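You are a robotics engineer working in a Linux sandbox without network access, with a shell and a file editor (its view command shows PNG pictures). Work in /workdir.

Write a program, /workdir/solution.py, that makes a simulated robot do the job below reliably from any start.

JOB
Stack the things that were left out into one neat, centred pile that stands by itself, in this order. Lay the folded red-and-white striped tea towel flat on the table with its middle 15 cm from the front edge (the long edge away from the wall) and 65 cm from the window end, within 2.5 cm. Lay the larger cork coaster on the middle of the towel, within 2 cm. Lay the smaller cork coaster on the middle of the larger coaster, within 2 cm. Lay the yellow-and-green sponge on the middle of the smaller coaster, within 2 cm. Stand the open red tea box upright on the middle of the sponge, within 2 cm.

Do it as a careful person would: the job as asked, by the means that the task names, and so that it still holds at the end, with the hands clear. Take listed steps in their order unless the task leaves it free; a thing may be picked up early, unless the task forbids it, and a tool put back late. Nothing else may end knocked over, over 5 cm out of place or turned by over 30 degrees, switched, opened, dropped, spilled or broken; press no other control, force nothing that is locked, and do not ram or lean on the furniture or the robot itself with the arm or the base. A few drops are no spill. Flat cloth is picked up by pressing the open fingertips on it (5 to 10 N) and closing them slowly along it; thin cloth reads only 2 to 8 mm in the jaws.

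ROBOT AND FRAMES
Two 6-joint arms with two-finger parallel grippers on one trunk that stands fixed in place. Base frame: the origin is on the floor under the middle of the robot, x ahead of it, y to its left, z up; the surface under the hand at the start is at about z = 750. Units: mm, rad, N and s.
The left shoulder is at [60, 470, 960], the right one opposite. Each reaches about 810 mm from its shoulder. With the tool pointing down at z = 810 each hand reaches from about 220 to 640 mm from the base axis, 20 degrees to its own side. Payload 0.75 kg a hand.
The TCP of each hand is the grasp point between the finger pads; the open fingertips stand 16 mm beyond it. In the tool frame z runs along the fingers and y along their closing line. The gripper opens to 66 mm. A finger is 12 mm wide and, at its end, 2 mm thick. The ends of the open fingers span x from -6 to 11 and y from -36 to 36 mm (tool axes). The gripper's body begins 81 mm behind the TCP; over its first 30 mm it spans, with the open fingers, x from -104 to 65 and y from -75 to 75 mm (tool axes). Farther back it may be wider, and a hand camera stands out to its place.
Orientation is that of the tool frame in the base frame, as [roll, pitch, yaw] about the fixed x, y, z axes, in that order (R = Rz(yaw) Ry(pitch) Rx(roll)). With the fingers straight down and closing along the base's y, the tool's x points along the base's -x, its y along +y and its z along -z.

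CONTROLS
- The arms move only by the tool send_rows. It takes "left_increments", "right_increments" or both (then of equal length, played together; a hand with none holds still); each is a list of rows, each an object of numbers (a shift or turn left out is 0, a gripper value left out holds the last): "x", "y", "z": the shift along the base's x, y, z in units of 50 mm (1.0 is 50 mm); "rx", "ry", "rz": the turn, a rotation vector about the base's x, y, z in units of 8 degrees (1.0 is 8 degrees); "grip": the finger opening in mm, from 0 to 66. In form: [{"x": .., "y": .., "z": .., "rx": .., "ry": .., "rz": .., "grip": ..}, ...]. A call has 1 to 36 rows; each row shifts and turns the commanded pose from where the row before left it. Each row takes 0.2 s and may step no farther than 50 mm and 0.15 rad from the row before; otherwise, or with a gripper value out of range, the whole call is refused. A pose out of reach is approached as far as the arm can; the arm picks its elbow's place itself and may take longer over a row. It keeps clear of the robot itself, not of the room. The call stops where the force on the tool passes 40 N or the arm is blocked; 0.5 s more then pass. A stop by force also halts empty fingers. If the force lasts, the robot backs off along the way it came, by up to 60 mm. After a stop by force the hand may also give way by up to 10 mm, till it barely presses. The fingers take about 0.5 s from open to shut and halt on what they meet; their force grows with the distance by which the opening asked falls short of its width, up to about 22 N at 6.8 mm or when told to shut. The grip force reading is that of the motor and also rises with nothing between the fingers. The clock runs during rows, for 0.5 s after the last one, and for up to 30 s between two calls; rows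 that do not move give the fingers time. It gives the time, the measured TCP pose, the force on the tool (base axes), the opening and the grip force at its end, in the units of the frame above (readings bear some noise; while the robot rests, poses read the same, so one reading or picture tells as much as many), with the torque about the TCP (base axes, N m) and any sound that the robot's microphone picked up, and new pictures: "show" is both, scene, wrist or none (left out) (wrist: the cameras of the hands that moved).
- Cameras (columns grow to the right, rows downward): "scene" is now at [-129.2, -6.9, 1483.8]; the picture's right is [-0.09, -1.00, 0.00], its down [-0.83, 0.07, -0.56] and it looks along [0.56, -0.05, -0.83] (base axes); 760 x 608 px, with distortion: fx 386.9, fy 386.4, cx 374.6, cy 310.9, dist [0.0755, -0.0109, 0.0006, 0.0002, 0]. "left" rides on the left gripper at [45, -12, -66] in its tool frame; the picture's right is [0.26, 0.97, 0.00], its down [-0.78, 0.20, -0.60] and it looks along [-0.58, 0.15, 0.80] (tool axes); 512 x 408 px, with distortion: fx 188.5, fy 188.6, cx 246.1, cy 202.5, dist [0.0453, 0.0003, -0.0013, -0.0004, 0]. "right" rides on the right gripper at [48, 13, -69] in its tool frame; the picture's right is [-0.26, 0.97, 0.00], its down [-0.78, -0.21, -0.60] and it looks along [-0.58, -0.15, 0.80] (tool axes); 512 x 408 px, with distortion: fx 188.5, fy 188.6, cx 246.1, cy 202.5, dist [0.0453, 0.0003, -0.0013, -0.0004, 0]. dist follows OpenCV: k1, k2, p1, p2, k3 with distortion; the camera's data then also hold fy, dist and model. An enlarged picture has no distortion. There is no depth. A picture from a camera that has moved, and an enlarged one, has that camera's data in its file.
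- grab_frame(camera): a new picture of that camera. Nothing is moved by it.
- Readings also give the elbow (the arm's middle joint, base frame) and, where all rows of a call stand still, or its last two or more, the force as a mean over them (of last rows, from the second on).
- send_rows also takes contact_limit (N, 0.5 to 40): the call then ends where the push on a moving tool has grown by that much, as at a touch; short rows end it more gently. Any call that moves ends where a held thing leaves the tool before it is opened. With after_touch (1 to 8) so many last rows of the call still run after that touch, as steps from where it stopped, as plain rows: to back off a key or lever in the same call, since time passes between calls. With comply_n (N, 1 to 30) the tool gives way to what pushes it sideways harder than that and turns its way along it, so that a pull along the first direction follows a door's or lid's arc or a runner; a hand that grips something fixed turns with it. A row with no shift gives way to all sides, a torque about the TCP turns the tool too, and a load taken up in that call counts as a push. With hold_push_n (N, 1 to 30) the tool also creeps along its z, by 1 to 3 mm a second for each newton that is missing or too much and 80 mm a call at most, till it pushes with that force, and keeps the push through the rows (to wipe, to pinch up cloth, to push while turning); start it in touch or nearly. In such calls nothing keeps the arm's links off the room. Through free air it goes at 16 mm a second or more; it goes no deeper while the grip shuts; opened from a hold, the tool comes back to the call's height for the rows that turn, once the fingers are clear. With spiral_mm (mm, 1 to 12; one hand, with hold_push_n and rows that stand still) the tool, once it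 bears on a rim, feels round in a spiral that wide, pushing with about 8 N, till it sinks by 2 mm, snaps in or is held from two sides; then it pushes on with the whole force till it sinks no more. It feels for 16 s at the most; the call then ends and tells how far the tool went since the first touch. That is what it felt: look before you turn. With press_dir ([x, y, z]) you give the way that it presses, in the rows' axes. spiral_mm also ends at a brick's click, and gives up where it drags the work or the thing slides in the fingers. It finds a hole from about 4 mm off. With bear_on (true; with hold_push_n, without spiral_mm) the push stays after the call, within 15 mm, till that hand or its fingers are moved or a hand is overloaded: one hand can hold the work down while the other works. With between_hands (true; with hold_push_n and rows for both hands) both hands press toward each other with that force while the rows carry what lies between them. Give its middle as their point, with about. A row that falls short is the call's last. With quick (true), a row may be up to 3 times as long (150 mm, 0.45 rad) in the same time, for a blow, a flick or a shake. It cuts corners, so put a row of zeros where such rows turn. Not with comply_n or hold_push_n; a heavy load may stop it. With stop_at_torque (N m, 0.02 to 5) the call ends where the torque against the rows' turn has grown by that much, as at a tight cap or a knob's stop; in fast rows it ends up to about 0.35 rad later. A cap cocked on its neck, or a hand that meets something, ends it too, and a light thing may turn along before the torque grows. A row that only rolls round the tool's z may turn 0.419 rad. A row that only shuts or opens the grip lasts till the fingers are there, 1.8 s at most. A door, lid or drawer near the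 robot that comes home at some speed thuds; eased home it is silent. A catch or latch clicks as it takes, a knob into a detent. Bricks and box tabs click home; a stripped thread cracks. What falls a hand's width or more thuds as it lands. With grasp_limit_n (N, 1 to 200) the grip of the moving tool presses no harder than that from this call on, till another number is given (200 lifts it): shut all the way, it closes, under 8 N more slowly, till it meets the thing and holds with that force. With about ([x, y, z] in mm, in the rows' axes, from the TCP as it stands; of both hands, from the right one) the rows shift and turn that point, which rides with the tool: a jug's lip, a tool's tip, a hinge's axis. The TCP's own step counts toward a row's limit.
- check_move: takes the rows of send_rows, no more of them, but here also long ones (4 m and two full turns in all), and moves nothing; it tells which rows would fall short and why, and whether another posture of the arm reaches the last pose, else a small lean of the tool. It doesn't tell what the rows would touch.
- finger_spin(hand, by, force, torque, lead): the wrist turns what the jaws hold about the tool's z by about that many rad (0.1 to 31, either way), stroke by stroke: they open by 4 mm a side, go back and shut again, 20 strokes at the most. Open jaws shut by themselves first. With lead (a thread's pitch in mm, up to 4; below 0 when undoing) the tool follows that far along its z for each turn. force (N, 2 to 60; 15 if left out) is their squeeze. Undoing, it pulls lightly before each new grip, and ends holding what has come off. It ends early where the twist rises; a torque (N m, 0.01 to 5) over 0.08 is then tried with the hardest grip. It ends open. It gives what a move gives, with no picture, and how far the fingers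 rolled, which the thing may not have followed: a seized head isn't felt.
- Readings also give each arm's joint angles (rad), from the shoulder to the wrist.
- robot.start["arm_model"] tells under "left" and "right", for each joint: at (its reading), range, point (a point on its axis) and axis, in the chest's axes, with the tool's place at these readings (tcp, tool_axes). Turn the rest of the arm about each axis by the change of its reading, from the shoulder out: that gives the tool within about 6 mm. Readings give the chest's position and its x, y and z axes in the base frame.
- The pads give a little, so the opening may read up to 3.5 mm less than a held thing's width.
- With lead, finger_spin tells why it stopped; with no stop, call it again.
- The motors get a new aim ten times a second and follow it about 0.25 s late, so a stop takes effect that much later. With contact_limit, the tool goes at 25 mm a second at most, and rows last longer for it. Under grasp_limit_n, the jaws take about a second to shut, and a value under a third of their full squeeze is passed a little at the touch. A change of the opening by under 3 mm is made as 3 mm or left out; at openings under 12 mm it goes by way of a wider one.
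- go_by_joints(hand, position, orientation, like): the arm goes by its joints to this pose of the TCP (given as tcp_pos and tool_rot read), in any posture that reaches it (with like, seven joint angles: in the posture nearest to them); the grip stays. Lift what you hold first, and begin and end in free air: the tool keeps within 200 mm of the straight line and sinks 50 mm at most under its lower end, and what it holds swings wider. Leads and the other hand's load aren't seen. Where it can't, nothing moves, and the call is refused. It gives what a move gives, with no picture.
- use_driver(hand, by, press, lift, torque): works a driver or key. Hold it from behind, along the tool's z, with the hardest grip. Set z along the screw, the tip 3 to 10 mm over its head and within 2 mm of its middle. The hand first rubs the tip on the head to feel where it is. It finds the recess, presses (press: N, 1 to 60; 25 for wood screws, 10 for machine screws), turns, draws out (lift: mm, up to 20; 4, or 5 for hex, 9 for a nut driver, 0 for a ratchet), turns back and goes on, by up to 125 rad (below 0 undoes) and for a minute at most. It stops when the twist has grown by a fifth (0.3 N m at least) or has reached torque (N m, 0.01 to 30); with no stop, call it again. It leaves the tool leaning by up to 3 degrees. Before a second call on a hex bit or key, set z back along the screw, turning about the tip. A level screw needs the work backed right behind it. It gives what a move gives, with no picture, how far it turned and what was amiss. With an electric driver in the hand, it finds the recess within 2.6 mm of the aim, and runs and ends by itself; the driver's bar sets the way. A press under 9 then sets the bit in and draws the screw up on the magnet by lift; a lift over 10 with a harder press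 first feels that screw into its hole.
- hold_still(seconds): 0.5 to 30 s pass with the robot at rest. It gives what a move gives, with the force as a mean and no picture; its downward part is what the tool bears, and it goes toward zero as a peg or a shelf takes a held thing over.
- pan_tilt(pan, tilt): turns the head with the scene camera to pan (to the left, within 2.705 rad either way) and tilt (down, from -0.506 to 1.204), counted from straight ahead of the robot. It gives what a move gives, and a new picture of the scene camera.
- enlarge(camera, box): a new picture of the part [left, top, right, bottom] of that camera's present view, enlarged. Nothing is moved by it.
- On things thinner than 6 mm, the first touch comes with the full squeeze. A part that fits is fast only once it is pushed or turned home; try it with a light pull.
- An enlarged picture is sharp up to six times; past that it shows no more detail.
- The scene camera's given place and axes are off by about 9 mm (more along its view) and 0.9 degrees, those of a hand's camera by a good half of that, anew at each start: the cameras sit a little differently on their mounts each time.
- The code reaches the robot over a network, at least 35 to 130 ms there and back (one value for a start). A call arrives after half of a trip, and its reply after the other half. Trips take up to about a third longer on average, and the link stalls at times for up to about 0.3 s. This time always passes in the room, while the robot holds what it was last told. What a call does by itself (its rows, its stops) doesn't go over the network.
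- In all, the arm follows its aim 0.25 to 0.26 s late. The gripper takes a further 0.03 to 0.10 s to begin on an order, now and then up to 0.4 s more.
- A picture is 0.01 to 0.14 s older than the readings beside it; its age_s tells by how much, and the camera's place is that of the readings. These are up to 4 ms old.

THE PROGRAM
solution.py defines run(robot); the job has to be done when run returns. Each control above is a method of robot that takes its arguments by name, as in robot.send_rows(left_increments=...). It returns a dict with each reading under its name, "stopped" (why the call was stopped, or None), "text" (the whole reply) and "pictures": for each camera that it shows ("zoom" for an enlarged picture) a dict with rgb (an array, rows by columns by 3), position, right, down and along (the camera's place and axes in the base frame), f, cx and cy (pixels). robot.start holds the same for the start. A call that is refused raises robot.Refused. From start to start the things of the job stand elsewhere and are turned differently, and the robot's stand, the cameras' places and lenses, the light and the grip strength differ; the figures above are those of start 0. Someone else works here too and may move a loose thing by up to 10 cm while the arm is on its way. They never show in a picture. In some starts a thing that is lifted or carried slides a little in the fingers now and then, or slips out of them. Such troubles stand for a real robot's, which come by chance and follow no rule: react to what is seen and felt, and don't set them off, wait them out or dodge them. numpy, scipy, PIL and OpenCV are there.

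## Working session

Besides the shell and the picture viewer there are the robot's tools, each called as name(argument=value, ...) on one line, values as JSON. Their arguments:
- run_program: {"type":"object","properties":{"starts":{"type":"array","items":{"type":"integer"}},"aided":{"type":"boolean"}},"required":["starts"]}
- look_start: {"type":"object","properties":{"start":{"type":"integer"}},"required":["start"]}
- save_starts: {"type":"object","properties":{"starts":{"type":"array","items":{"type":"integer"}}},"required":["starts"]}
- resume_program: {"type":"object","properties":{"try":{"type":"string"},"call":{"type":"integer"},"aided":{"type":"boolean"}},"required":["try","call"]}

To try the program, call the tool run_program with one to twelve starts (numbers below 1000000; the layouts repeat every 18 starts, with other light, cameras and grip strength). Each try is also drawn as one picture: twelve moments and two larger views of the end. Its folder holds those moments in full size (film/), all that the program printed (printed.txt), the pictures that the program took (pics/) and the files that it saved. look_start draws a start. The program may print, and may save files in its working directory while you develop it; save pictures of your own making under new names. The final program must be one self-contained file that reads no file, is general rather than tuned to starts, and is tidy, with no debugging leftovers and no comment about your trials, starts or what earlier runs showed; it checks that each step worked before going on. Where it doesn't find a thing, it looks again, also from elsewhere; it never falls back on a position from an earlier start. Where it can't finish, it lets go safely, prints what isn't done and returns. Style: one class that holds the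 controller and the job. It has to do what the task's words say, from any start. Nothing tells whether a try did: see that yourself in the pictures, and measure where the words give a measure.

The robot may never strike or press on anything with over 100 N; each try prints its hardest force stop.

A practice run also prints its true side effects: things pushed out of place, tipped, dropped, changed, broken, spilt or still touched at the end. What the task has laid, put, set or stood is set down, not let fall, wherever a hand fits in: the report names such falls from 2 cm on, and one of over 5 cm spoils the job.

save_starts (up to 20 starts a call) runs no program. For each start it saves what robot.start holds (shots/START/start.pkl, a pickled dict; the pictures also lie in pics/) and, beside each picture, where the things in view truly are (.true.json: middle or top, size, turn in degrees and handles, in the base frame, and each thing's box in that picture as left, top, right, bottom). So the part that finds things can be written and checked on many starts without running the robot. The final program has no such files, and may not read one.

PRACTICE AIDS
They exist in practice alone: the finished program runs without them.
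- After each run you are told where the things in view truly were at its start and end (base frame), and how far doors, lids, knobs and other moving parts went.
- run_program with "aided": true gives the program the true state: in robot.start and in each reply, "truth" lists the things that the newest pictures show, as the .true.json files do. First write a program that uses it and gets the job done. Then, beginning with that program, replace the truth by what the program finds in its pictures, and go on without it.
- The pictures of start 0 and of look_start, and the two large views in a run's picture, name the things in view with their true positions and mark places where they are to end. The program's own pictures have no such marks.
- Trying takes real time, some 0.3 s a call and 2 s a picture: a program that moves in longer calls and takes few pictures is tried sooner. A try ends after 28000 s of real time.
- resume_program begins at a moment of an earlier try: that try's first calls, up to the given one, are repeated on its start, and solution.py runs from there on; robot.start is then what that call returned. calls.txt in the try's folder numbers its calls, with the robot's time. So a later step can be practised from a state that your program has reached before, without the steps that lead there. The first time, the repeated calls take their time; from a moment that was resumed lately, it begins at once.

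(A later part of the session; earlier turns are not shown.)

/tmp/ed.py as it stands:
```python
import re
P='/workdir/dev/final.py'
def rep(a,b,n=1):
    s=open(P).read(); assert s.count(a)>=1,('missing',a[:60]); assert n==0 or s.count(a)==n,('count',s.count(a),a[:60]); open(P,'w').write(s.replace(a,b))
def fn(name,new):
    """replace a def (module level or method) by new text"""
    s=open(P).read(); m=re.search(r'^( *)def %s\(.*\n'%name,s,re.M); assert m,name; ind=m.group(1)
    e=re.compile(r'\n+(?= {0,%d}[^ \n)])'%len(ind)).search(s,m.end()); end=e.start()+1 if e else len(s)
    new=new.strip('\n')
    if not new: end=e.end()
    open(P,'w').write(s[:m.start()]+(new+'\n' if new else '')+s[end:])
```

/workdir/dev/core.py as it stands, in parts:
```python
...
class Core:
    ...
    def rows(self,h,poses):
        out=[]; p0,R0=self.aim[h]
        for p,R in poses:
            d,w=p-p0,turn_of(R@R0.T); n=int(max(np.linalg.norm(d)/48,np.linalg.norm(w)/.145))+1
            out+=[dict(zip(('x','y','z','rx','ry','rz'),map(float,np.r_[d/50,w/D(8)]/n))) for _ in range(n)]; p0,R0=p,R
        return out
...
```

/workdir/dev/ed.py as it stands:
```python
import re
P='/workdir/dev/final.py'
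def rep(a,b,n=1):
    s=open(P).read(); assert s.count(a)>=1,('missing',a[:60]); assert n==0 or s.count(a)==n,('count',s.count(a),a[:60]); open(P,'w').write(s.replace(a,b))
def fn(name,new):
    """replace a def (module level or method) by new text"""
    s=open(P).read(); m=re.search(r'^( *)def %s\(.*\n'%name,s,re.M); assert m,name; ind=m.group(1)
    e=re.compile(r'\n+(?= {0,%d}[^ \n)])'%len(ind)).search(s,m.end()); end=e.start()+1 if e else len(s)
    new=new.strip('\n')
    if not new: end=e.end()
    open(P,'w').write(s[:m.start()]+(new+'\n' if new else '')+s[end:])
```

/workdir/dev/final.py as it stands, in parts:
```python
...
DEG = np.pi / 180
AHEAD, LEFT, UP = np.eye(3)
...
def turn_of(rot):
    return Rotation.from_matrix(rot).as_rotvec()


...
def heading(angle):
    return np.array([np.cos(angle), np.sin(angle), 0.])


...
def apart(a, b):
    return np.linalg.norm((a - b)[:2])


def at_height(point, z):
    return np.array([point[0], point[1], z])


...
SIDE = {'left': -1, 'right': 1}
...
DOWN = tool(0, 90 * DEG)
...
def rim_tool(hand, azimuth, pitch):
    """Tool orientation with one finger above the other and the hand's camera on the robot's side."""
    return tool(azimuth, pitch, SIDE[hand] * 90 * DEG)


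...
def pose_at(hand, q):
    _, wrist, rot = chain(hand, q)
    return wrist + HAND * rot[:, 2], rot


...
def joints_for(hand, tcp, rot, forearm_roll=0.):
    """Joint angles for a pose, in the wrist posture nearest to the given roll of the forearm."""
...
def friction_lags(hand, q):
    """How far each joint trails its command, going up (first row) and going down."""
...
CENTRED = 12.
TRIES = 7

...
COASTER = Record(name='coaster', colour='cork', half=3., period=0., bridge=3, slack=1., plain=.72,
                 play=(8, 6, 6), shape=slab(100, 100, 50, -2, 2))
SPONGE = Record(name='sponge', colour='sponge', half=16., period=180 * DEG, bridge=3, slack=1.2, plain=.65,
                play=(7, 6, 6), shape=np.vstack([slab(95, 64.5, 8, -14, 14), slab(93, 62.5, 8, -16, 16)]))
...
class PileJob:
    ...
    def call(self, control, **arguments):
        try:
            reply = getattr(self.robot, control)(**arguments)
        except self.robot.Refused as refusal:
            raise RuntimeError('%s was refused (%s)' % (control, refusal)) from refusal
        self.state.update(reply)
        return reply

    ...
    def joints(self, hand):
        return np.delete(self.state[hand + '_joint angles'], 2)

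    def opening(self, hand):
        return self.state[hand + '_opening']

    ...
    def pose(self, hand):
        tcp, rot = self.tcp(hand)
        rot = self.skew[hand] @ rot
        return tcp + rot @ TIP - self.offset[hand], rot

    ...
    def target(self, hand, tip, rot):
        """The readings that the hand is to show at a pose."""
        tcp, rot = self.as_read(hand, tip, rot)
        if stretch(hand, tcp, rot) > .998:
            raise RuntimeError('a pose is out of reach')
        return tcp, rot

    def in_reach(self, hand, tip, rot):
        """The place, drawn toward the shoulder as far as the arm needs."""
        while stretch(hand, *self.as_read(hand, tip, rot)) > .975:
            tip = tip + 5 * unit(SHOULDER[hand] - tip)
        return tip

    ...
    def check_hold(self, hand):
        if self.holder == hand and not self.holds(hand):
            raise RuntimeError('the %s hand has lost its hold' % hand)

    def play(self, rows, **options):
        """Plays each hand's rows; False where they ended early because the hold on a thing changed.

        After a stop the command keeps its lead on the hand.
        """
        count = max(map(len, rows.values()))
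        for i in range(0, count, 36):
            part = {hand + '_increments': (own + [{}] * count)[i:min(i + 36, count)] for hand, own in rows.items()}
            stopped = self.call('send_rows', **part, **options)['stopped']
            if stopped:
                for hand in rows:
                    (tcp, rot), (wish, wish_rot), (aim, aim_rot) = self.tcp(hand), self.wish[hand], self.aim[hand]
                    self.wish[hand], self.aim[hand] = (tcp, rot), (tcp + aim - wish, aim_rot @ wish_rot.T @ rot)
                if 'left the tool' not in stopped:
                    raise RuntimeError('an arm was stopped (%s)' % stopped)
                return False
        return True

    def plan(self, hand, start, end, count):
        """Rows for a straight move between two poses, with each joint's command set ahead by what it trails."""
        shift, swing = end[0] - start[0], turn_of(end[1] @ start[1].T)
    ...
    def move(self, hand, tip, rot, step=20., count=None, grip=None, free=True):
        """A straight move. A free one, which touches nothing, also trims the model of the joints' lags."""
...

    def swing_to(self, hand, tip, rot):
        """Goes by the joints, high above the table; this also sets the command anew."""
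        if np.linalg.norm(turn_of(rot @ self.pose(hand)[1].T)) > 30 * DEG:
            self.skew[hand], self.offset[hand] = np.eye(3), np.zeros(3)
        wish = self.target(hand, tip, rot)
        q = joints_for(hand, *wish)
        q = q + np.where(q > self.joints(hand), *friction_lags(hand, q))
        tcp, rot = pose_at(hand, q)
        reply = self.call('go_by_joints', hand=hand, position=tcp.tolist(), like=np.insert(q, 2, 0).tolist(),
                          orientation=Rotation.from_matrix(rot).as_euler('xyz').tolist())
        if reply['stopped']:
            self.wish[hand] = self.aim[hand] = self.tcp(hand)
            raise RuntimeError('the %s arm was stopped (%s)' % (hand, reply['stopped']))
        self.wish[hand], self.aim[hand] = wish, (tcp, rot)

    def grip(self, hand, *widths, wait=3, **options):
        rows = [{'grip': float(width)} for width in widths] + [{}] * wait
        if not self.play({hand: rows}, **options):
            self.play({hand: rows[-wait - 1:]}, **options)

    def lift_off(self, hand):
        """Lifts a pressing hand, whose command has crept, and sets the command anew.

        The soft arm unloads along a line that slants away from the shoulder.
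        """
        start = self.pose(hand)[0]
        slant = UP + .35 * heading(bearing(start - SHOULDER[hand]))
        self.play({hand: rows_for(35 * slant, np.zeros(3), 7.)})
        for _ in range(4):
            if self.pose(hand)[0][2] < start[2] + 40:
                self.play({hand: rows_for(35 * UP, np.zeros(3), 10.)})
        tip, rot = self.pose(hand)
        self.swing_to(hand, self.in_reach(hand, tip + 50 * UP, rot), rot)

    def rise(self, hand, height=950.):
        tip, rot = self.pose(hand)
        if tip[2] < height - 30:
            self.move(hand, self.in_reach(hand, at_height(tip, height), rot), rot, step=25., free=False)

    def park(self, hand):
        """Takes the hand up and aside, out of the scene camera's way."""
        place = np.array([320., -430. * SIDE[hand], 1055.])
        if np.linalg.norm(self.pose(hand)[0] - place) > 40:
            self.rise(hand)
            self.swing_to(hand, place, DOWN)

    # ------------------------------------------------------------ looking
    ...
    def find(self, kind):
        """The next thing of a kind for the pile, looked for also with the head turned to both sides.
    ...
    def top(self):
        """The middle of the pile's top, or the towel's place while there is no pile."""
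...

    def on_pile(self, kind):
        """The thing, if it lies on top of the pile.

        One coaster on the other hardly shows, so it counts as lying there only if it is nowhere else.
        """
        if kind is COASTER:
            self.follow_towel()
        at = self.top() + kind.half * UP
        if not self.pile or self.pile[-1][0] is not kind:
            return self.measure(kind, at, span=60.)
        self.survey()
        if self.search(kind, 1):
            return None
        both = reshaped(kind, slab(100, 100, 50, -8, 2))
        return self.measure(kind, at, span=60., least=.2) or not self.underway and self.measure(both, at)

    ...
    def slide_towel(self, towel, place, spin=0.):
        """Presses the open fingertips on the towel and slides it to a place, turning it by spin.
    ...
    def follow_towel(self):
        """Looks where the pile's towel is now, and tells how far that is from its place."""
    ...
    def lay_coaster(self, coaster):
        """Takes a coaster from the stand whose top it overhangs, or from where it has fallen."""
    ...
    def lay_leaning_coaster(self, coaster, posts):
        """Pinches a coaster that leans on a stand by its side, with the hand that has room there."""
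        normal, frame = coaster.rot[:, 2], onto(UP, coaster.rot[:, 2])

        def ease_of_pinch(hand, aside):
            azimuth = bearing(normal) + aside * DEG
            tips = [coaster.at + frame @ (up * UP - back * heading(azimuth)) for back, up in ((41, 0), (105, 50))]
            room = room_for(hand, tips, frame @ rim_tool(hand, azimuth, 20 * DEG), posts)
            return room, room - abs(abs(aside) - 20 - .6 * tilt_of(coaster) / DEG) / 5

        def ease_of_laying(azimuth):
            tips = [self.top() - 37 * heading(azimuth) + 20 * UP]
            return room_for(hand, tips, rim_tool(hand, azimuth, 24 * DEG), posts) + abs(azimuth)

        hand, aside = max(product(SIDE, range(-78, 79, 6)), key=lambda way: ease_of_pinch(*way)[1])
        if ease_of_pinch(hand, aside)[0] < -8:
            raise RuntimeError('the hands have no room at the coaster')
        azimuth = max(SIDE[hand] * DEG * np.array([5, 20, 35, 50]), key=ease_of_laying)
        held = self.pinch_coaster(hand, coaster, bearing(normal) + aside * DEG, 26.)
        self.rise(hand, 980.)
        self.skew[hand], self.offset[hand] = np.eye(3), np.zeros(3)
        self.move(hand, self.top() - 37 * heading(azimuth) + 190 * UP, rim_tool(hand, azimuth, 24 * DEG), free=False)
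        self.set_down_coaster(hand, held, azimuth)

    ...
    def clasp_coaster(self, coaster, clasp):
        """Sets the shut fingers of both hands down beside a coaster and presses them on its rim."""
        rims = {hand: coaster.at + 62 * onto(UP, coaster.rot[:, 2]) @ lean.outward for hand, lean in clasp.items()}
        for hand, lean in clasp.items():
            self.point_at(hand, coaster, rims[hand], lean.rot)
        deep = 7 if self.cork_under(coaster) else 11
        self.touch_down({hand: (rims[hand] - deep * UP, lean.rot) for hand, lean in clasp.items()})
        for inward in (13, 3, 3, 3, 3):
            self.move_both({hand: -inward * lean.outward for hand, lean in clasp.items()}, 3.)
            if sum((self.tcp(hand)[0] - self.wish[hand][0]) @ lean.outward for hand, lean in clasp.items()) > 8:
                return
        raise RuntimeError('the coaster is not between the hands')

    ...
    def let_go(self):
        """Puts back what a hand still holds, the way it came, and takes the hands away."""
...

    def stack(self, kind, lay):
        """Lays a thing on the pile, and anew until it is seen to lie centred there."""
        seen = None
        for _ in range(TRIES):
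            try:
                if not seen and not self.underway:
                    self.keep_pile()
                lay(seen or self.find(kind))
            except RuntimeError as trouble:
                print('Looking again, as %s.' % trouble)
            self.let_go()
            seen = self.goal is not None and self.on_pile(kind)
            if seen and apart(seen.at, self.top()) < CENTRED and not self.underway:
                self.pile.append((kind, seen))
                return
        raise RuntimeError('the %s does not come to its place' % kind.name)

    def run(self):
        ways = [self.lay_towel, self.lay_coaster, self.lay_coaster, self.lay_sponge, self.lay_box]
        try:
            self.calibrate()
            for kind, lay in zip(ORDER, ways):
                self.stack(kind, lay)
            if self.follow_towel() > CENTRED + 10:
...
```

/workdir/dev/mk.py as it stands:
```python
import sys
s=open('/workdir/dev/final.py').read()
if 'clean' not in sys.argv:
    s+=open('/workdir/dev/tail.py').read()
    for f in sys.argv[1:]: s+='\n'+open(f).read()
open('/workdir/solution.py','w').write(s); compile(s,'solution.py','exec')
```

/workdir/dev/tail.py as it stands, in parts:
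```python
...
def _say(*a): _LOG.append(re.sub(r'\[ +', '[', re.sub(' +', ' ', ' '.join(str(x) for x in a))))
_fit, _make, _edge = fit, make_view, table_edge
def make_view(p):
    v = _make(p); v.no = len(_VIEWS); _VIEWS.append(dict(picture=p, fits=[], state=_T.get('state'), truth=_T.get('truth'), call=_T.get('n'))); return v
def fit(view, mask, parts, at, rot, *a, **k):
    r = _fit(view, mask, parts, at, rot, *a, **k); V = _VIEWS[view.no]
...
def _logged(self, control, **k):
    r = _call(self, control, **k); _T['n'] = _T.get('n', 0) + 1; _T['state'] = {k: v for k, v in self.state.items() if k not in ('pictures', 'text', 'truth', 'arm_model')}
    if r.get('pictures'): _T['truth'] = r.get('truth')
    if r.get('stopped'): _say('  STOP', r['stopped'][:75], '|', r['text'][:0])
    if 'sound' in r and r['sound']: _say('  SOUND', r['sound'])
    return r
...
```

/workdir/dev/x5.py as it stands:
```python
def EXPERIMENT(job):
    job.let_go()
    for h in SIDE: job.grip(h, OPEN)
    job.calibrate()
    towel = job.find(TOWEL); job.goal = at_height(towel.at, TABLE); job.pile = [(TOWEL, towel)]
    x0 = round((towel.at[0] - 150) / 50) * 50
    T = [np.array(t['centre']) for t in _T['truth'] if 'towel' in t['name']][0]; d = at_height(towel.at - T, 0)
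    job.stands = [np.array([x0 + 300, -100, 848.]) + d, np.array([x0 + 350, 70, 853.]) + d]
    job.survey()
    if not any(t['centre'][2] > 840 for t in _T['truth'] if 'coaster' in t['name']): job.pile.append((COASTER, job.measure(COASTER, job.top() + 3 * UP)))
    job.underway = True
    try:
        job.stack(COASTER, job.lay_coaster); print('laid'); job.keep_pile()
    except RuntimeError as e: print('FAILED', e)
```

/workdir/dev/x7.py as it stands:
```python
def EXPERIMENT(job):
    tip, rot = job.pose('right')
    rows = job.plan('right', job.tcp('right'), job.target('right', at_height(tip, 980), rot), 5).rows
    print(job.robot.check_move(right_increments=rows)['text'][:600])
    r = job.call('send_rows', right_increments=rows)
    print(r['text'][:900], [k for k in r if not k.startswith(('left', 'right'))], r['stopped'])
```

resume_program(try="runs/033_start75", call=75)

```text
start 75: the program ran to its end; ended at 89 s after 2 calls; force stops 0; side effects: mat was dropped, not set down; coaster was let fall 6 cm into its place; picture: runs/034_start75/film.png
truly, at the start (base frame, mm): folded tea towel middle [375.0, 234.0, 758.0], turned -168.0 degrees; table top [630.0, 150.0, 750.0], turned -90.0 degrees; coaster middle [550.0, -100.0, 848.0], turned -90.0 degrees; coaster middle [600.0, 70.0, 853.0], turned -90.0 degrees; sponge middle [616.0, 193.0, 766.0]; tea box middle [370.0, -247.0, 789.0], turned -90.0 degrees; mug middle [560.0, -82.0, 797.0], turned 90.0 degrees; milk jug middle [618.0, 70.0, 800.0], turned 0.0 degrees
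truly, at the end (base frame, mm): folded tea towel middle [398.0, 47.0, 758.0], turned -180.0 degrees; table top [630.0, 150.0, 750.0], turned -90.0 degrees; coaster middle [473.0, -86.0, 753.0], turned -53.0 degrees; coaster middle [600.0, 70.0, 853.0], turned -90.0 degrees; sponge middle [616.0, 193.0, 766.0]; tea box middle [370.0, -247.0, 789.0], turned -90.0 degrees; mug middle [562.0, -82.0, 797.0], turned 87.0 degrees; milk jug middle [618.0, 70.0, 800.0], turned 0.0 degrees; blue ice cream ball middle [613.0, -220.0, 779.0], turned -10.0 degrees; green ice cream ball middle [668.0, -188.0, 779.0], turned -90.0 degrees; small bowl middle [650.0, -220.0, 773.0], turned -90.0 degrees; green ice cream ball middle [649.0, -245.0, 767.0], turned -50.0 degrees; green ice cream ball middle [668.0, -252.0, 779.0], turned -170.0 degrees; mug middle [570.0, 445.0, 797.0], turned 110.0 degrees; paper straw middle [573.0, 631.0, 858.0], turned -84.0 degrees; tall glass middle [590.0, 550.0, 825.0], turned -90.0 degrees
right hand would fall short: row 5 (row 5: the arm can't take that pose from this posture; short by 15.0 mm and 0.0 rad; another posture of the arm reaches the last pose)
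t: 89.0
left_tcp_pos: [322.5, 429.9, 1076.5]
left_tool_rot: [-3.136, 0.017, -3.138]
left_wrist_force: [2.0, -0.6, 3.2]
left_moment: [-0.05, 0.2, -0.02]
left_opening: 66.0
left_grasp_force: 0.1
left_joint angles: [0.15, -0.319, 0.0, 1.848, 0.002, 1.595, 0.152]
left_elbow: [23.1, 476.0, 1264.0]
right_tcp_pos: [458.1, -79.4, 965.8]
right_tool_rot: [2.896, 0.993, -2.66]
right_wrist_force: [-3.2, 0.7, -9.7]
right_moment: [0.29, -0.35, -0.05]
right_opening: 0.0
right_grasp_force: 17.5
right_joint angles: [0.777, 0.265, 0.0, 1.878, 0.208, -0.014, -0.051]
right_elbow: [157.0, -375.0, 1234.0]
right hand out of reach, approached as far as the arm can: row 5 (row 5: the arm can't take that pose from this posture; short by 15.0 mm and 0.0 rad)
right joints allow a turn about the tool's z of: [5.061, -4.363]
chest position: [0.1, -0.1, 959.9]
chest axes: [[1.0, 0.0, 0.0], [0.0, 1.0, 0.0], [0.0, 0.0,  ['stopped', 'text', 't', 'chest position', 'chest axes', 'head pan, tilt', 'pictures'] None
```

```bash
cd /workdir; python3 - <<'E'
s=open('dev/x5.py').read()
s=s[:s.index('    try:')]+'''    pinch = job.pinch_coaster
    def probing(hand, *a):
        pinch(hand, *a)
        def go(tag, tip, rot):
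            try: job.swing_to(hand, tip, rot); print(tag, 'ok', job.opening(hand), np.round(job.joints(hand) / DEG)); return True
            except RuntimeError as e: print(tag, str(e)[:200])
        tip, rot = job.pose(hand)
        go('up40', tip + 40 * UP, rot)
        go('up', at_height(tip, 990), rot)
        for az in (35, 50):
            for up in (190, 260):
                if go((az, up), job.top() - 37 * heading(az * DEG) + up * UP, rim_tool(hand, az * DEG, 24 * DEG)): raise KeyError
        raise KeyError
    job.pinch_coaster = probing
    try: job.lay_coaster(job.find(COASTER))
    except KeyError: pass
'''
open('dev/x7.py','w').write(s)
E
python3 dev/mk.py dev/x7.py
```

```text
(no output)
```

resume_program(try="runs/030_start75", call=45, aided=true)

```text
start 75: the program ran to its end; ended at 90 s after 36 calls; force stops 0; side effects: mat is still touched; mat was dropped, not set down; coaster was let fall 6 cm into its place; picture: runs/035_start75/film.png
truly, at the start (base frame, mm): folded tea towel middle [375.0, 234.0, 758.0], turned -168.0 degrees; table top [630.0, 150.0, 750.0], turned -90.0 degrees; coaster middle [550.0, -100.0, 848.0], turned -90.0 degrees; coaster middle [600.0, 70.0, 853.0], turned -90.0 degrees; sponge middle [616.0, 193.0, 766.0]; tea box middle [370.0, -247.0, 789.0], turned -90.0 degrees; mug middle [560.0, -82.0, 797.0], turned 90.0 degrees; milk jug middle [618.0, 70.0, 800.0], turned 0.0 degrees
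truly, at the end (base frame, mm): folded tea towel middle [398.0, 47.0, 758.0], turned -180.0 degrees; table top [630.0, 150.0, 750.0], turned -90.0 degrees; coaster middle [483.0, -47.0, 970.0], turned -130.0 degrees; coaster middle [600.0, 70.0, 853.0], turned -90.0 degrees; sponge middle [616.0, 193.0, 766.0]; tea box middle [370.0, -247.0, 789.0], turned -90.0 degrees; mug middle [562.0, -82.0, 797.0], turned 87.0 degrees; milk jug middle [618.0, 70.0, 800.0], turned 0.0 degrees; blue ice cream ball middle [613.0, -220.0, 779.0], turned -10.0 degrees; green ice cream ball middle [668.0, -188.0, 779.0], turned -90.0 degrees; small bowl middle [650.0, -220.0, 773.0], turned -90.0 degrees; green ice cream ball middle [649.0, -245.0, 767.0], turned -50.0 degrees; mug middle [570.0, 445.0, 797.0], turned 110.0 degrees; paper straw middle [573.0, 631.0, 858.0], turned -84.0 degrees; tall glass middle [590.0, 550.0, 825.0], turned -90.0 degrees; paper straw middle [585.0, 635.0, 858.0], turned -50.0 degrees
up40 ok 5.1 [ 45.  21. 110.   5.  -8.   4.]
up ok 5.1 [ 44.  12. 105.  -4.   5.  14.]
(35, 190) go_by_joints was refused (it found no way there; nothing moved)
(35, 260) go_by_joints was refused (it found no way there; nothing moved)
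(50, 190) go_by_joints was refused (it found no way there; nothing moved)
(50, 260) go_by_joints was refused (it found no way there; nothing moved)
```

```bash
cd /workdir; tail -3 runs/035_start75/calls.txt; cat > dev/x7.py <<'E'
def EXPERIMENT(job):
    hand = 'right'
    def go(q):
        tcp, rot = pose_at(hand, q)
        try:
            r = job.call('go_by_joints', hand=hand, position=tcp.tolist(), like=np.insert(q, 2, 0).tolist(), orientation=Rotation.from_matrix(rot).as_euler('xyz').tolist())
            print('ok', job.opening(hand), np.round(job.joints(hand) / DEG), r['stopped']); return True
        except RuntimeError as e: print('refused', np.round(q / DEG))
    q0, q1 = job.joints(hand), np.array([69, 19, 108, 76, -32, 32]) * DEG
    print(job.opening(hand))
    for s in (1, .75, .5, .25):
        if go(q0 + s * (q1 - q0)): break
    for k in np.arange(s + .125, 1.01, .125): go(q0 + k * (q1 - q0))
    job.grip(hand, 0)
E
python3 dev/mk.py dev/x7.py
```

```text
75 87.5 s send_rows
76 88.3 s go_by_joints
77 89.3 s go_by_joints
```

resume_program(try="runs/035_start75", call=77)

```text
start 75: the program ran to its end; ended at 98 s after 11 calls; force stops 0; side effects: mat is still touched; mat does not stay where it was left; picture: runs/036_start75/film.png
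truly, at the start (base frame, mm): folded tea towel middle [375.0, 234.0, 758.0], turned -168.0 degrees; table top [630.0, 150.0, 750.0], turned -90.0 degrees; coaster middle [550.0, -100.0, 848.0], turned -90.0 degrees; coaster middle [600.0, 70.0, 853.0], turned -90.0 degrees; sponge middle [616.0, 193.0, 766.0]; tea box middle [370.0, -247.0, 789.0], turned -90.0 degrees; mug middle [560.0, -82.0, 797.0], turned 90.0 degrees; milk jug middle [618.0, 70.0, 800.0], turned 0.0 degrees
truly, at the end (base frame, mm): folded tea towel middle [398.0, 47.0, 758.0], turned -180.0 degrees; table top [630.0, 150.0, 750.0], turned -90.0 degrees; coaster middle [385.0, 32.0, 944.0], turned -125.0 degrees; coaster middle [600.0, 70.0, 853.0], turned -90.0 degrees; sponge middle [616.0, 193.0, 766.0]; tea box middle [370.0, -247.0, 789.0], turned -90.0 degrees; mug middle [562.0, -82.0, 797.0], turned 87.0 degrees; milk jug middle [618.0, 70.0, 800.0], turned 0.0 degrees; mug middle [570.0, 445.0, 797.0], turned 110.0 degrees; green ice cream ball middle [631.0, -188.0, 779.0], turned -50.0 degrees; blue ice cream ball middle [613.0, -220.0, 779.0], turned -10.0 degrees; tall glass middle [590.0, 550.0, 825.0], turned -90.0 degrees; blue ice cream ball middle [630.0, -208.0, 767.0], turned 110.0 degrees; green ice cream ball middle [668.0, -188.0, 779.0], turned -90.0 degrees; small bowl middle [650.0, -220.0, 773.0], turned -90.0 degrees; green ice cream ball middle [650.0, -221.0, 767.0], turned -90.0 degrees
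5.1
refused [ 69.  19. 108.  76. -32.  32.]
refused [ 63.  17. 107.  56. -23.  28.]
refused [ 57.  16. 107.  36. -13.  23.]
ok 5.1 [ 50.  14. 106.  14.  -3.  20.] None
ok 5.1 [ 53.  15. 106.  26.  -8.  20.] None
ok 5.1 [ 56.  16. 107.  36. -13.  23.] None
ok 5.1 [ 59.  17. 107.  46. -17.  25.] None
ok 5.1 [ 63.  18. 107.  55. -22.  28.] None
ok 5.1 [ 66.  18. 108.  66. -27.  30.] None
ok 5.1 [ 69.  19. 108.  75. -31.  32.] None
```

```bash
cd /workdir/dev; cat > /tmp/e.py <<'E'
from ed import *
fn('swing_to','''
    def swing_to(self, hand, tip, rot):
        """Goes by the joints through free air, with a held thing in short stages; this also sets the command anew."""
        here, forearm_roll = self.joints(hand), self.joints(hand)[3]
        if np.linalg.norm(turn_of(rot @ self.pose(hand)[1].T)) > 30 * DEG:
            self.skew[hand], self.offset[hand], forearm_roll = np.eye(3), np.zeros(3), 0.
        wish = self.target(hand, tip, rot)
        there = joints_for(hand, *wish, forearm_roll)
        there = there + np.where(there > here, *friction_lags(hand, there))
        stages = int(np.abs(there - here).max() / (12 * DEG)) + 1 if self.holder == hand else 1
        for q in np.linspace(here, there, stages + 1)[1:]:
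            tcp, rot = pose_at(hand, q)
            reply = self.call('go_by_joints', hand=hand, position=tcp.tolist(), like=np.insert(q, 2, 0).tolist(),
                              orientation=Rotation.from_matrix(rot).as_euler('xyz').tolist())
            self.wish[hand] = self.aim[hand] = self.tcp(hand)
            if reply['stopped']:
                raise RuntimeError('the %s arm was stopped (%s)' % (hand, reply['stopped']))
            self.check_hold(hand)
        self.wish[hand], self.aim[hand] = wish, (tcp, rot)
''')
fn('play','''
    def play(self, rows, **options):
        """Plays each hand's rows; False where they ended early because the hold on a thing changed.

        After a stop, or a row that fell short, the command keeps its lead on the hand.
        """
        count = max(map(len, rows.values()))
        for i in range(0, count, 36):
            part = {hand + '_increments': (own + [{}] * count)[i:min(i + 36, count)] for hand, own in rows.items()}
            reply = self.call('send_rows', **part, **options)
            for hand in rows:
                if reply['stopped'] or hand + ' hand out of reach' in reply['text']:
                    (tcp, rot), (wish, wish_rot), (aim, aim_rot) = self.tcp(hand), self.wish[hand], self.aim[hand]
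                    self.wish[hand], self.aim[hand] = (tcp, rot), (tcp + aim - wish, aim_rot @ wish_rot.T @ rot)
            if reply['stopped'] and 'left the tool' not in reply['stopped']:
                raise RuntimeError('an arm was stopped (%s)' % reply['stopped'])
            if reply['stopped']:
                return False
        return True
''')
rep('''        self.rise(hand, 980.)
        self.skew[hand], self.offset[hand] = np.eye(3), np.zeros(3)
        self.move(hand, self.top() - 37 * heading(azimuth) + 190 * UP, rim_tool(hand, azimuth, 24 * DEG), free=False)
''','''        tip, rot = self.pose(hand)
        self.swing_to(hand, at_height(tip, 980), rot)
        self.swing_to(hand, self.top() - 37 * heading(azimuth) + 190 * UP, rim_tool(hand, azimuth, 24 * DEG))
''')
rep('''    def rise(self, hand, height=950.):
        tip, rot = self.pose(hand)
        if tip[2] < height - 30:
            self.move(hand, self.in_reach(hand, at_height(tip, height), rot), rot, step=25., free=False)

''','')
rep('''        place = np.array([320., -430. * SIDE[hand], 1055.])
        if np.linalg.norm(self.pose(hand)[0] - place) > 40:
            self.rise(hand)
            self.swing_to(hand, place, DOWN)
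''','''        (tip, rot), place = self.pose(hand), np.array([320., -430. * SIDE[hand], 1055.])
        if tip[2] < 920:
            self.move(hand, self.in_reach(hand, at_height(tip, 950), rot), rot, step=25., free=False)
        if np.linalg.norm(tip - place) > 40:
            self.swing_to(hand, place, DOWN)
''')
rep("for inward in (13, 3, 3, 3, 3):","for inward in (13, 2, 2, 2, 2, 2, 2):")
rep("for hand, lean in clasp.items()) > 8:","for hand, lean in clasp.items()) > 5.5:")
fn('keep_pile','')
rep('''        if kind is COASTER:
            self.follow_towel()
''','')
fn('stack','''
    def stack(self, kind, lay):
        """Lays a thing on the pile, and anew until it is seen to lie centred there.

        A low pile that has been shifted is drawn back by its towel.
        """
        seen = astray = None
        for _ in range(TRIES):
            try:
                if astray:
                    self.slide_towel(self.pile[0][1], self.goal)
                else:
                    lay(seen or self.find(kind))
            except RuntimeError as trouble:
                print('Looking again, as %s.' % trouble)
            self.let_go()
            astray = (kind is COASTER or kind is SPONGE) and self.follow_towel() > CENTRED + 5 and not self.underway
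            seen = self.goal is not None and self.on_pile(kind)
            if seen and apart(seen.at, self.top()) < CENTRED and not self.underway and not astray:
                self.pile.append((kind, seen))
                return
        raise RuntimeError('the %s does not come to its place' % kind.name)
''')
rep("TRIES = 7","TRIES = 9")
E
PYTHONPATH=. python3 /tmp/e.py; sed -i "s/; print('laid'); job.keep_pile()/; print('laid')/" x5.py; python3 - <<'E'
s=open('tail.py').read()
s=s.replace("    if 'sound' in r","    if 'out of reach' in r.get('text', ''): _say('  STOP short', [l[:150] for l in r['text'].split('\\n') if 'out of reach' in l])\n    if 'sound' in r")
open('tail.py','w').write(s)
E
cd ..; python3 dev/mk.py dev/x5.py
```

```text
(no output)
```

resume_program(try="runs/030_start75", call=45, aided=true)

```text
start 75: the program ran to its end; ended at 117 s after 51 calls; force stops 0; side effects: none; picture: runs/037_start75/film.png
truly, at the start (base frame, mm): folded tea towel middle [375.0, 234.0, 758.0], turned -168.0 degrees; table top [630.0, 150.0, 750.0], turned -90.0 degrees; coaster middle [550.0, -100.0, 848.0], turned -90.0 degrees; coaster middle [600.0, 70.0, 853.0], turned -90.0 degrees; sponge middle [616.0, 193.0, 766.0]; tea box middle [370.0, -247.0, 789.0], turned -90.0 degrees; mug middle [560.0, -82.0, 797.0], turned 90.0 degrees; milk jug middle [618.0, 70.0, 800.0], turned 0.0 degrees
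truly, at the end (base frame, mm): folded tea towel middle [398.0, 47.0, 758.0], turned -180.0 degrees; table top [630.0, 150.0, 750.0], turned -90.0 degrees; coaster middle [389.0, 41.0, 770.0], turned -129.0 degrees; coaster middle [600.0, 70.0, 853.0], turned -90.0 degrees; sponge middle [616.0, 193.0, 766.0]; tea box middle [370.0, -247.0, 789.0], turned -90.0 degrees; mug middle [570.0, 445.0, 797.0], turned 110.0 degrees; paper straw middle [573.0, 631.0, 858.0], turned -84.0 degrees; tall glass middle [590.0, 550.0, 825.0], turned -90.0 degrees; paper straw middle [585.0, 635.0, 858.0], turned -50.0 degrees; paper straw middle [545.0, 680.0, 858.0], turned 145.0 degrees; paper straw middle [597.0, 648.0, 858.0], turned -26.0 degrees; cocoa biscuit middle [605.0, -459.0, 761.0], turned -90.0 degrees; paper straw middle [600.0, 657.0, 858.0], turned -14.0 degrees; cocoa biscuit middle [605.0, -511.0, 761.0], turned -86.0 degrees; paper straw middle [598.0, 671.0, 858.0], turned 15.0 degrees
laid
```

resume_program(try="runs/032_start75", call=159, aided=true)

```text
start 75: the program ran to its end; ended at 250 s after 57 calls; force stops 0; side effects: none; picture: runs/038_start75/film.png
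truly, at the start (base frame, mm): folded tea towel middle [375.0, 234.0, 758.0], turned -168.0 degrees; table top [630.0, 150.0, 750.0], turned -90.0 degrees; coaster middle [550.0, -100.0, 848.0], turned -90.0 degrees; coaster middle [600.0, 70.0, 853.0], turned -90.0 degrees; sponge middle [616.0, 193.0, 766.0]; tea box middle [370.0, -247.0, 789.0], turned -90.0 degrees; mug middle [560.0, -82.0, 797.0], turned 90.0 degrees; milk jug middle [618.0, 70.0, 800.0], turned 0.0 degrees
truly, at the end (base frame, mm): folded tea towel middle [398.0, 47.0, 758.0], turned -180.0 degrees; table top [630.0, 150.0, 750.0], turned -90.0 degrees; coaster middle [389.0, 41.0, 770.0], turned -103.0 degrees; coaster middle [600.0, 70.0, 853.0], turned -90.0 degrees; sponge middle [616.0, 193.0, 766.0]; tea box middle [370.0, -247.0, 789.0], turned -90.0 degrees; mug middle [570.0, 445.0, 797.0], turned 110.0 degrees; paper straw middle [573.0, 631.0, 858.0], turned -84.0 degrees; tall glass middle [590.0, 550.0, 825.0], turned -90.0 degrees; paper straw middle [585.0, 635.0, 858.0], turned -50.0 degrees; paper straw middle [545.0, 680.0, 858.0], turned 145.0 degrees; paper straw middle [597.0, 648.0, 858.0], turned -26.0 degrees; cocoa biscuit middle [605.0, -459.0, 761.0], turned -90.0 degrees; paper straw middle [600.0, 657.0, 858.0], turned -14.0 degrees; cocoa biscuit middle [605.0, -511.0, 761.0], turned -86.0 degrees; paper straw middle [598.0, 671.0, 858.0], turned 15.0 degrees
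laid
```

resume_program(try="runs/027_start55", call=103, aided=true)

```text
start 55: the program ran to its end; ended at 210 s after 63 calls; force stops 0; side effects: mat was dropped, not set down; coaster was let fall 10 cm into its place; picture: runs/039_start55/film.png
truly, at the start (base frame, mm): folded tea towel middle [327.0, 249.0, 758.0], turned -161.0 degrees; table top [630.0, 150.0, 750.0], turned -90.0 degrees; coaster middle [550.0, -100.0, 848.0], turned -90.0 degrees; coaster middle [600.0, 70.0, 853.0], turned -90.0 degrees; sponge middle [517.0, 289.0, 766.0]; tea box middle [394.0, -282.0, 789.0], turned -90.0 degrees; mug middle [560.0, -82.0, 797.0], turned 90.0 degrees; blue ice cream ball middle [613.0, -220.0, 779.0], turned -10.0 degrees; green ice cream ball middle [631.0, -188.0, 779.0], turned -50.0 degrees; milk jug middle [618.0, 70.0, 800.0], turned 0.0 degrees; blue ice cream ball middle [630.0, -208.0, 767.0], turned 110.0 degrees; small bowl middle [650.0, -220.0, 773.0], turned -90.0 degrees; green ice cream ball middle [668.0, -188.0, 779.0], turned -90.0 degrees; green ice cream ball middle [650.0, -220.0, 767.0], turned -90.0 degrees; green ice cream ball middle [649.0, -245.0, 767.0], turned -50.0 degrees; green ice cream ball middle [671.0, -208.0, 767.0], turned 30.0 degrees
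truly, at the end (base frame, mm): folded tea towel middle [401.0, 48.0, 758.0], turned -169.0 degrees; table top [630.0, 150.0, 750.0], turned -90.0 degrees; coaster middle [392.0, 51.0, 770.0], turned -81.0 degrees; coaster middle [400.0, 44.0, 776.0], turned -6.0 degrees; sponge middle [517.0, 289.0, 766.0]; tea box middle [394.0, -282.0, 789.0], turned -90.0 degrees; mug middle [570.0, 445.0, 797.0], turned 110.0 degrees; tall glass middle [590.0, 550.0, 825.0], turned -90.0 degrees; pint glass middle [569.0, 661.0, 825.0], turned -90.0 degrees; paper straw middle [592.0, 682.0, 858.0], turned 48.0 degrees; cocoa biscuit middle [605.0, -459.0, 761.0], turned -90.0 degrees; cocoa biscuit middle [605.0, -511.0, 761.0], turned -86.0 degrees; side plate middle [625.0, -485.0, 760.0], turned -90.0 degrees
laid
```

resume_program(try="runs/026_start54", call=48, aided=true)

```text
start 54: the program ran to its end; ended at 219 s after 157 calls; force stops 0; side effects: none; picture: runs/040_start54/film.png
truly, at the start (base frame, mm): folded tea towel middle [289.0, 324.0, 758.0], turned 66.0 degrees; table top [580.0, 150.0, 750.0], turned -90.0 degrees; coaster middle [500.0, -100.0, 848.0], turned -90.0 degrees; coaster middle [550.0, 70.0, 853.0], turned -90.0 degrees; sponge middle [575.0, 260.0, 766.0]; tea box middle [395.0, -156.0, 789.0], turned -90.0 degrees; milk jug middle [568.0, 70.0, 800.0], turned 0.0 degrees; mug middle [510.0, -82.0, 797.0], turned 90.0 degrees; mug middle [520.0, 445.0, 797.0], turned 110.0 degrees; blue ice cream ball middle [563.0, -220.0, 779.0], turned -10.0 degrees; green ice cream ball middle [581.0, -188.0, 779.0], turned -50.0 degrees; blue ice cream ball middle [580.0, -208.0, 767.0], turned 110.0 degrees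; green ice cream ball middle [578.0, -233.0, 767.0], turned 150.0 degrees; green ice cream ball middle [618.0, -188.0, 779.0], turned -90.0 degrees; small bowl middle [600.0, -220.0, 773.0], turned -90.0 degrees
truly, at the end (base frame, mm): folded tea towel middle [318.0, 157.0, 758.0], turned 88.0 degrees; table top [580.0, 150.0, 750.0], turned -90.0 degrees; coaster middle [420.0, 3.0, 767.0], turned -83.0 degrees; coaster middle [550.0, 70.0, 853.0], turned -90.0 degrees; sponge middle [575.0, 260.0, 766.0]; tea box middle [395.0, -156.0, 789.0], turned -90.0 degrees; mug middle [520.0, 445.0, 797.0], turned 110.0 degrees; paper straw middle [523.0, 631.0, 858.0], turned -84.0 degrees; tall glass middle [540.0, 550.0, 825.0], turned -90.0 degrees; paper straw middle [535.0, 635.0, 858.0], turned -50.0 degrees; paper straw middle [550.0, 657.0, 858.0], turned -14.0 degrees; paper straw middle [548.0, 671.0, 858.0], turned 15.0 degrees; cocoa biscuit middle [555.0, -459.0, 761.0], turned -90.0 degrees; paper straw middle [542.0, 682.0, 858.0], turned 48.0 degrees; pint glass middle [520.0, 661.0, 825.0], turned -90.0 degrees; cocoa biscuit middle [555.0, -511.0, 761.0], turned -86.0 degrees
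Looking again, as the tea towel is not where it was.
Looking again, as the coaster is not where it was.
Looking again, as the coaster is not where it was.
Looking again, as the coaster is not where it was.
Looking again, as the coaster is not where it was.
Looking again, as the coaster is not where it was.
Looking again, as the coaster is not where it was.
Looking again, as the coaster is not where it was.
FAILED the coaster does not come to its place
```

resume_program(try="runs/027_start28", call=46, aided=true)

```text
start 28: the program ran to its end; ended at 122 s after 56 calls; force stops 0; side effects: none; picture: runs/041_start28/film.png
truly, at the start (base frame, mm): folded tea towel middle [402.0, 191.0, 758.0], turned 7.0 degrees; table top [680.0, 150.0, 750.0], turned -90.0 degrees; coaster middle [600.0, -100.0, 848.0], turned -90.0 degrees; coaster middle [650.0, 70.0, 853.0], turned -90.0 degrees; sponge middle [647.0, 310.0, 766.0]; tea box middle [454.0, -124.0, 789.0], turned -90.0 degrees; mug middle [610.0, -82.0, 797.0], turned 90.0 degrees; mug middle [620.0, 445.0, 797.0], turned 110.0 degrees; milk jug middle [668.0, 70.0, 800.0], turned 0.0 degrees; blue ice cream ball middle [663.0, -220.0, 779.0], turned -10.0 degrees; green ice cream ball middle [681.0, -188.0, 779.0], turned -50.0 degrees; small bowl middle [700.0, -220.0, 773.0], turned -90.0 degrees; green ice cream ball middle [718.0, -188.0, 779.0], turned -90.0 degrees; green ice cream ball middle [700.0, -220.0, 767.0], turned -90.0 degrees; green ice cream ball middle [699.0, -245.0, 767.0], turned -50.0 degrees
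truly, at the end (base frame, mm): folded tea towel middle [449.0, 48.0, 758.0], turned 0.0 degrees; table top [680.0, 150.0, 750.0], turned -90.0 degrees; coaster middle [441.0, 49.0, 770.0], turned -164.0 degrees; coaster middle [650.0, 70.0, 853.0], turned -90.0 degrees; sponge middle [647.0, 310.0, 766.0]; tea box middle [454.0, -124.0, 789.0], turned -90.0 degrees; mug middle [620.0, 445.0, 797.0], turned 110.0 degrees; paper straw middle [622.0, 631.0, 858.0], turned -84.0 degrees; paper straw middle [595.0, 680.0, 858.0], turned 145.0 degrees; paper straw middle [635.0, 635.0, 858.0], turned -50.0 degrees; tall glass middle [640.0, 550.0, 825.0], turned -90.0 degrees
laid
```

resume_program(try="runs/027_start25", call=106, aided=true)

```text
start 25: the program ran to its end; ended at 304 s after 219 calls; force stops 0; side effects: coaster was dropped, not set down; mat was dropped, not set down; coaster was let fall 10 cm into its place; coaster was let fall 10 cm into its place; picture: runs/042_start25/film.png
truly, at the start (base frame, mm): folded tea towel middle [370.0, 250.0, 758.0], turned -90.0 degrees; table top [630.0, 150.0, 750.0], turned -90.0 degrees; coaster middle [550.0, -100.0, 848.0], turned -90.0 degrees; coaster middle [600.0, 70.0, 853.0], turned -90.0 degrees; sponge middle [593.0, 177.0, 766.0]; tea box middle [421.0, -113.0, 789.0], turned -90.0 degrees; mug middle [560.0, -82.0, 797.0], turned 90.0 degrees; mug middle [570.0, 445.0, 797.0], turned 110.0 degrees; blue ice cream ball middle [613.0, -220.0, 779.0], turned -10.0 degrees; green ice cream ball middle [631.0, -188.0, 779.0], turned -50.0 degrees; milk jug middle [618.0, 70.0, 800.0], turned 0.0 degrees; blue ice cream ball middle [630.0, -208.0, 767.0], turned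 110.0 degrees; small bowl middle [650.0, -220.0, 773.0], turned -90.0 degrees; green ice cream ball middle [650.0, -221.0, 767.0], turned -90.0 degrees; green ice cream ball middle [668.0, -188.0, 779.0], turned -90.0 degrees; green ice cream ball middle [649.0, -245.0, 767.0], turned -50.0 degrees
truly, at the end (base frame, mm): folded tea towel middle [399.0, 45.0, 758.0], turned -90.0 degrees; table top [630.0, 150.0, 750.0], turned -90.0 degrees; coaster middle [408.0, 43.0, 770.0], turned -75.0 degrees; coaster middle [480.0, 30.0, 768.0], turned -9.0 degrees; sponge middle [593.0, 177.0, 766.0]; tea box middle [421.0, -113.0, 789.0], turned -90.0 degrees; mug middle [570.0, 445.0, 797.0], turned 110.0 degrees; tall glass middle [590.0, 550.0, 825.0], turned -90.0 degrees; paper straw middle [545.0, 680.0, 858.0], turned 145.0 degrees; cocoa biscuit middle [605.0, -459.0, 761.0], turned -90.0 degrees; pint glass middle [570.0, 661.0, 825.0], turned -90.0 degrees; paper straw middle [592.0, 682.0, 858.0], turned 48.0 degrees; cocoa biscuit middle [605.0, -511.0, 761.0], turned -86.0 degrees; side plate middle [625.0, -485.0, 760.0], turned -90.0 degrees
truly, parts that move: window handle turns from 0 (shut) to 90 (open) degrees: 0 at the start, 0 to 0 on the way, 0 at the end
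Looking again, as the tea towel is not where it was.
Looking again, as the tea towel is not where it was.
Looking again, as the tea towel is not where it was.
Looking again, as the tea towel is not where it was.
Looking again, as the tea towel is not where it was.
Looking again, as the tea towel is not where it was.
Looking again, as the tea towel is not where it was.
Looking again, as the tea towel is not where it was.
Looking again, as the tea towel is not where it was.
FAILED the coaster does not come to its place
```

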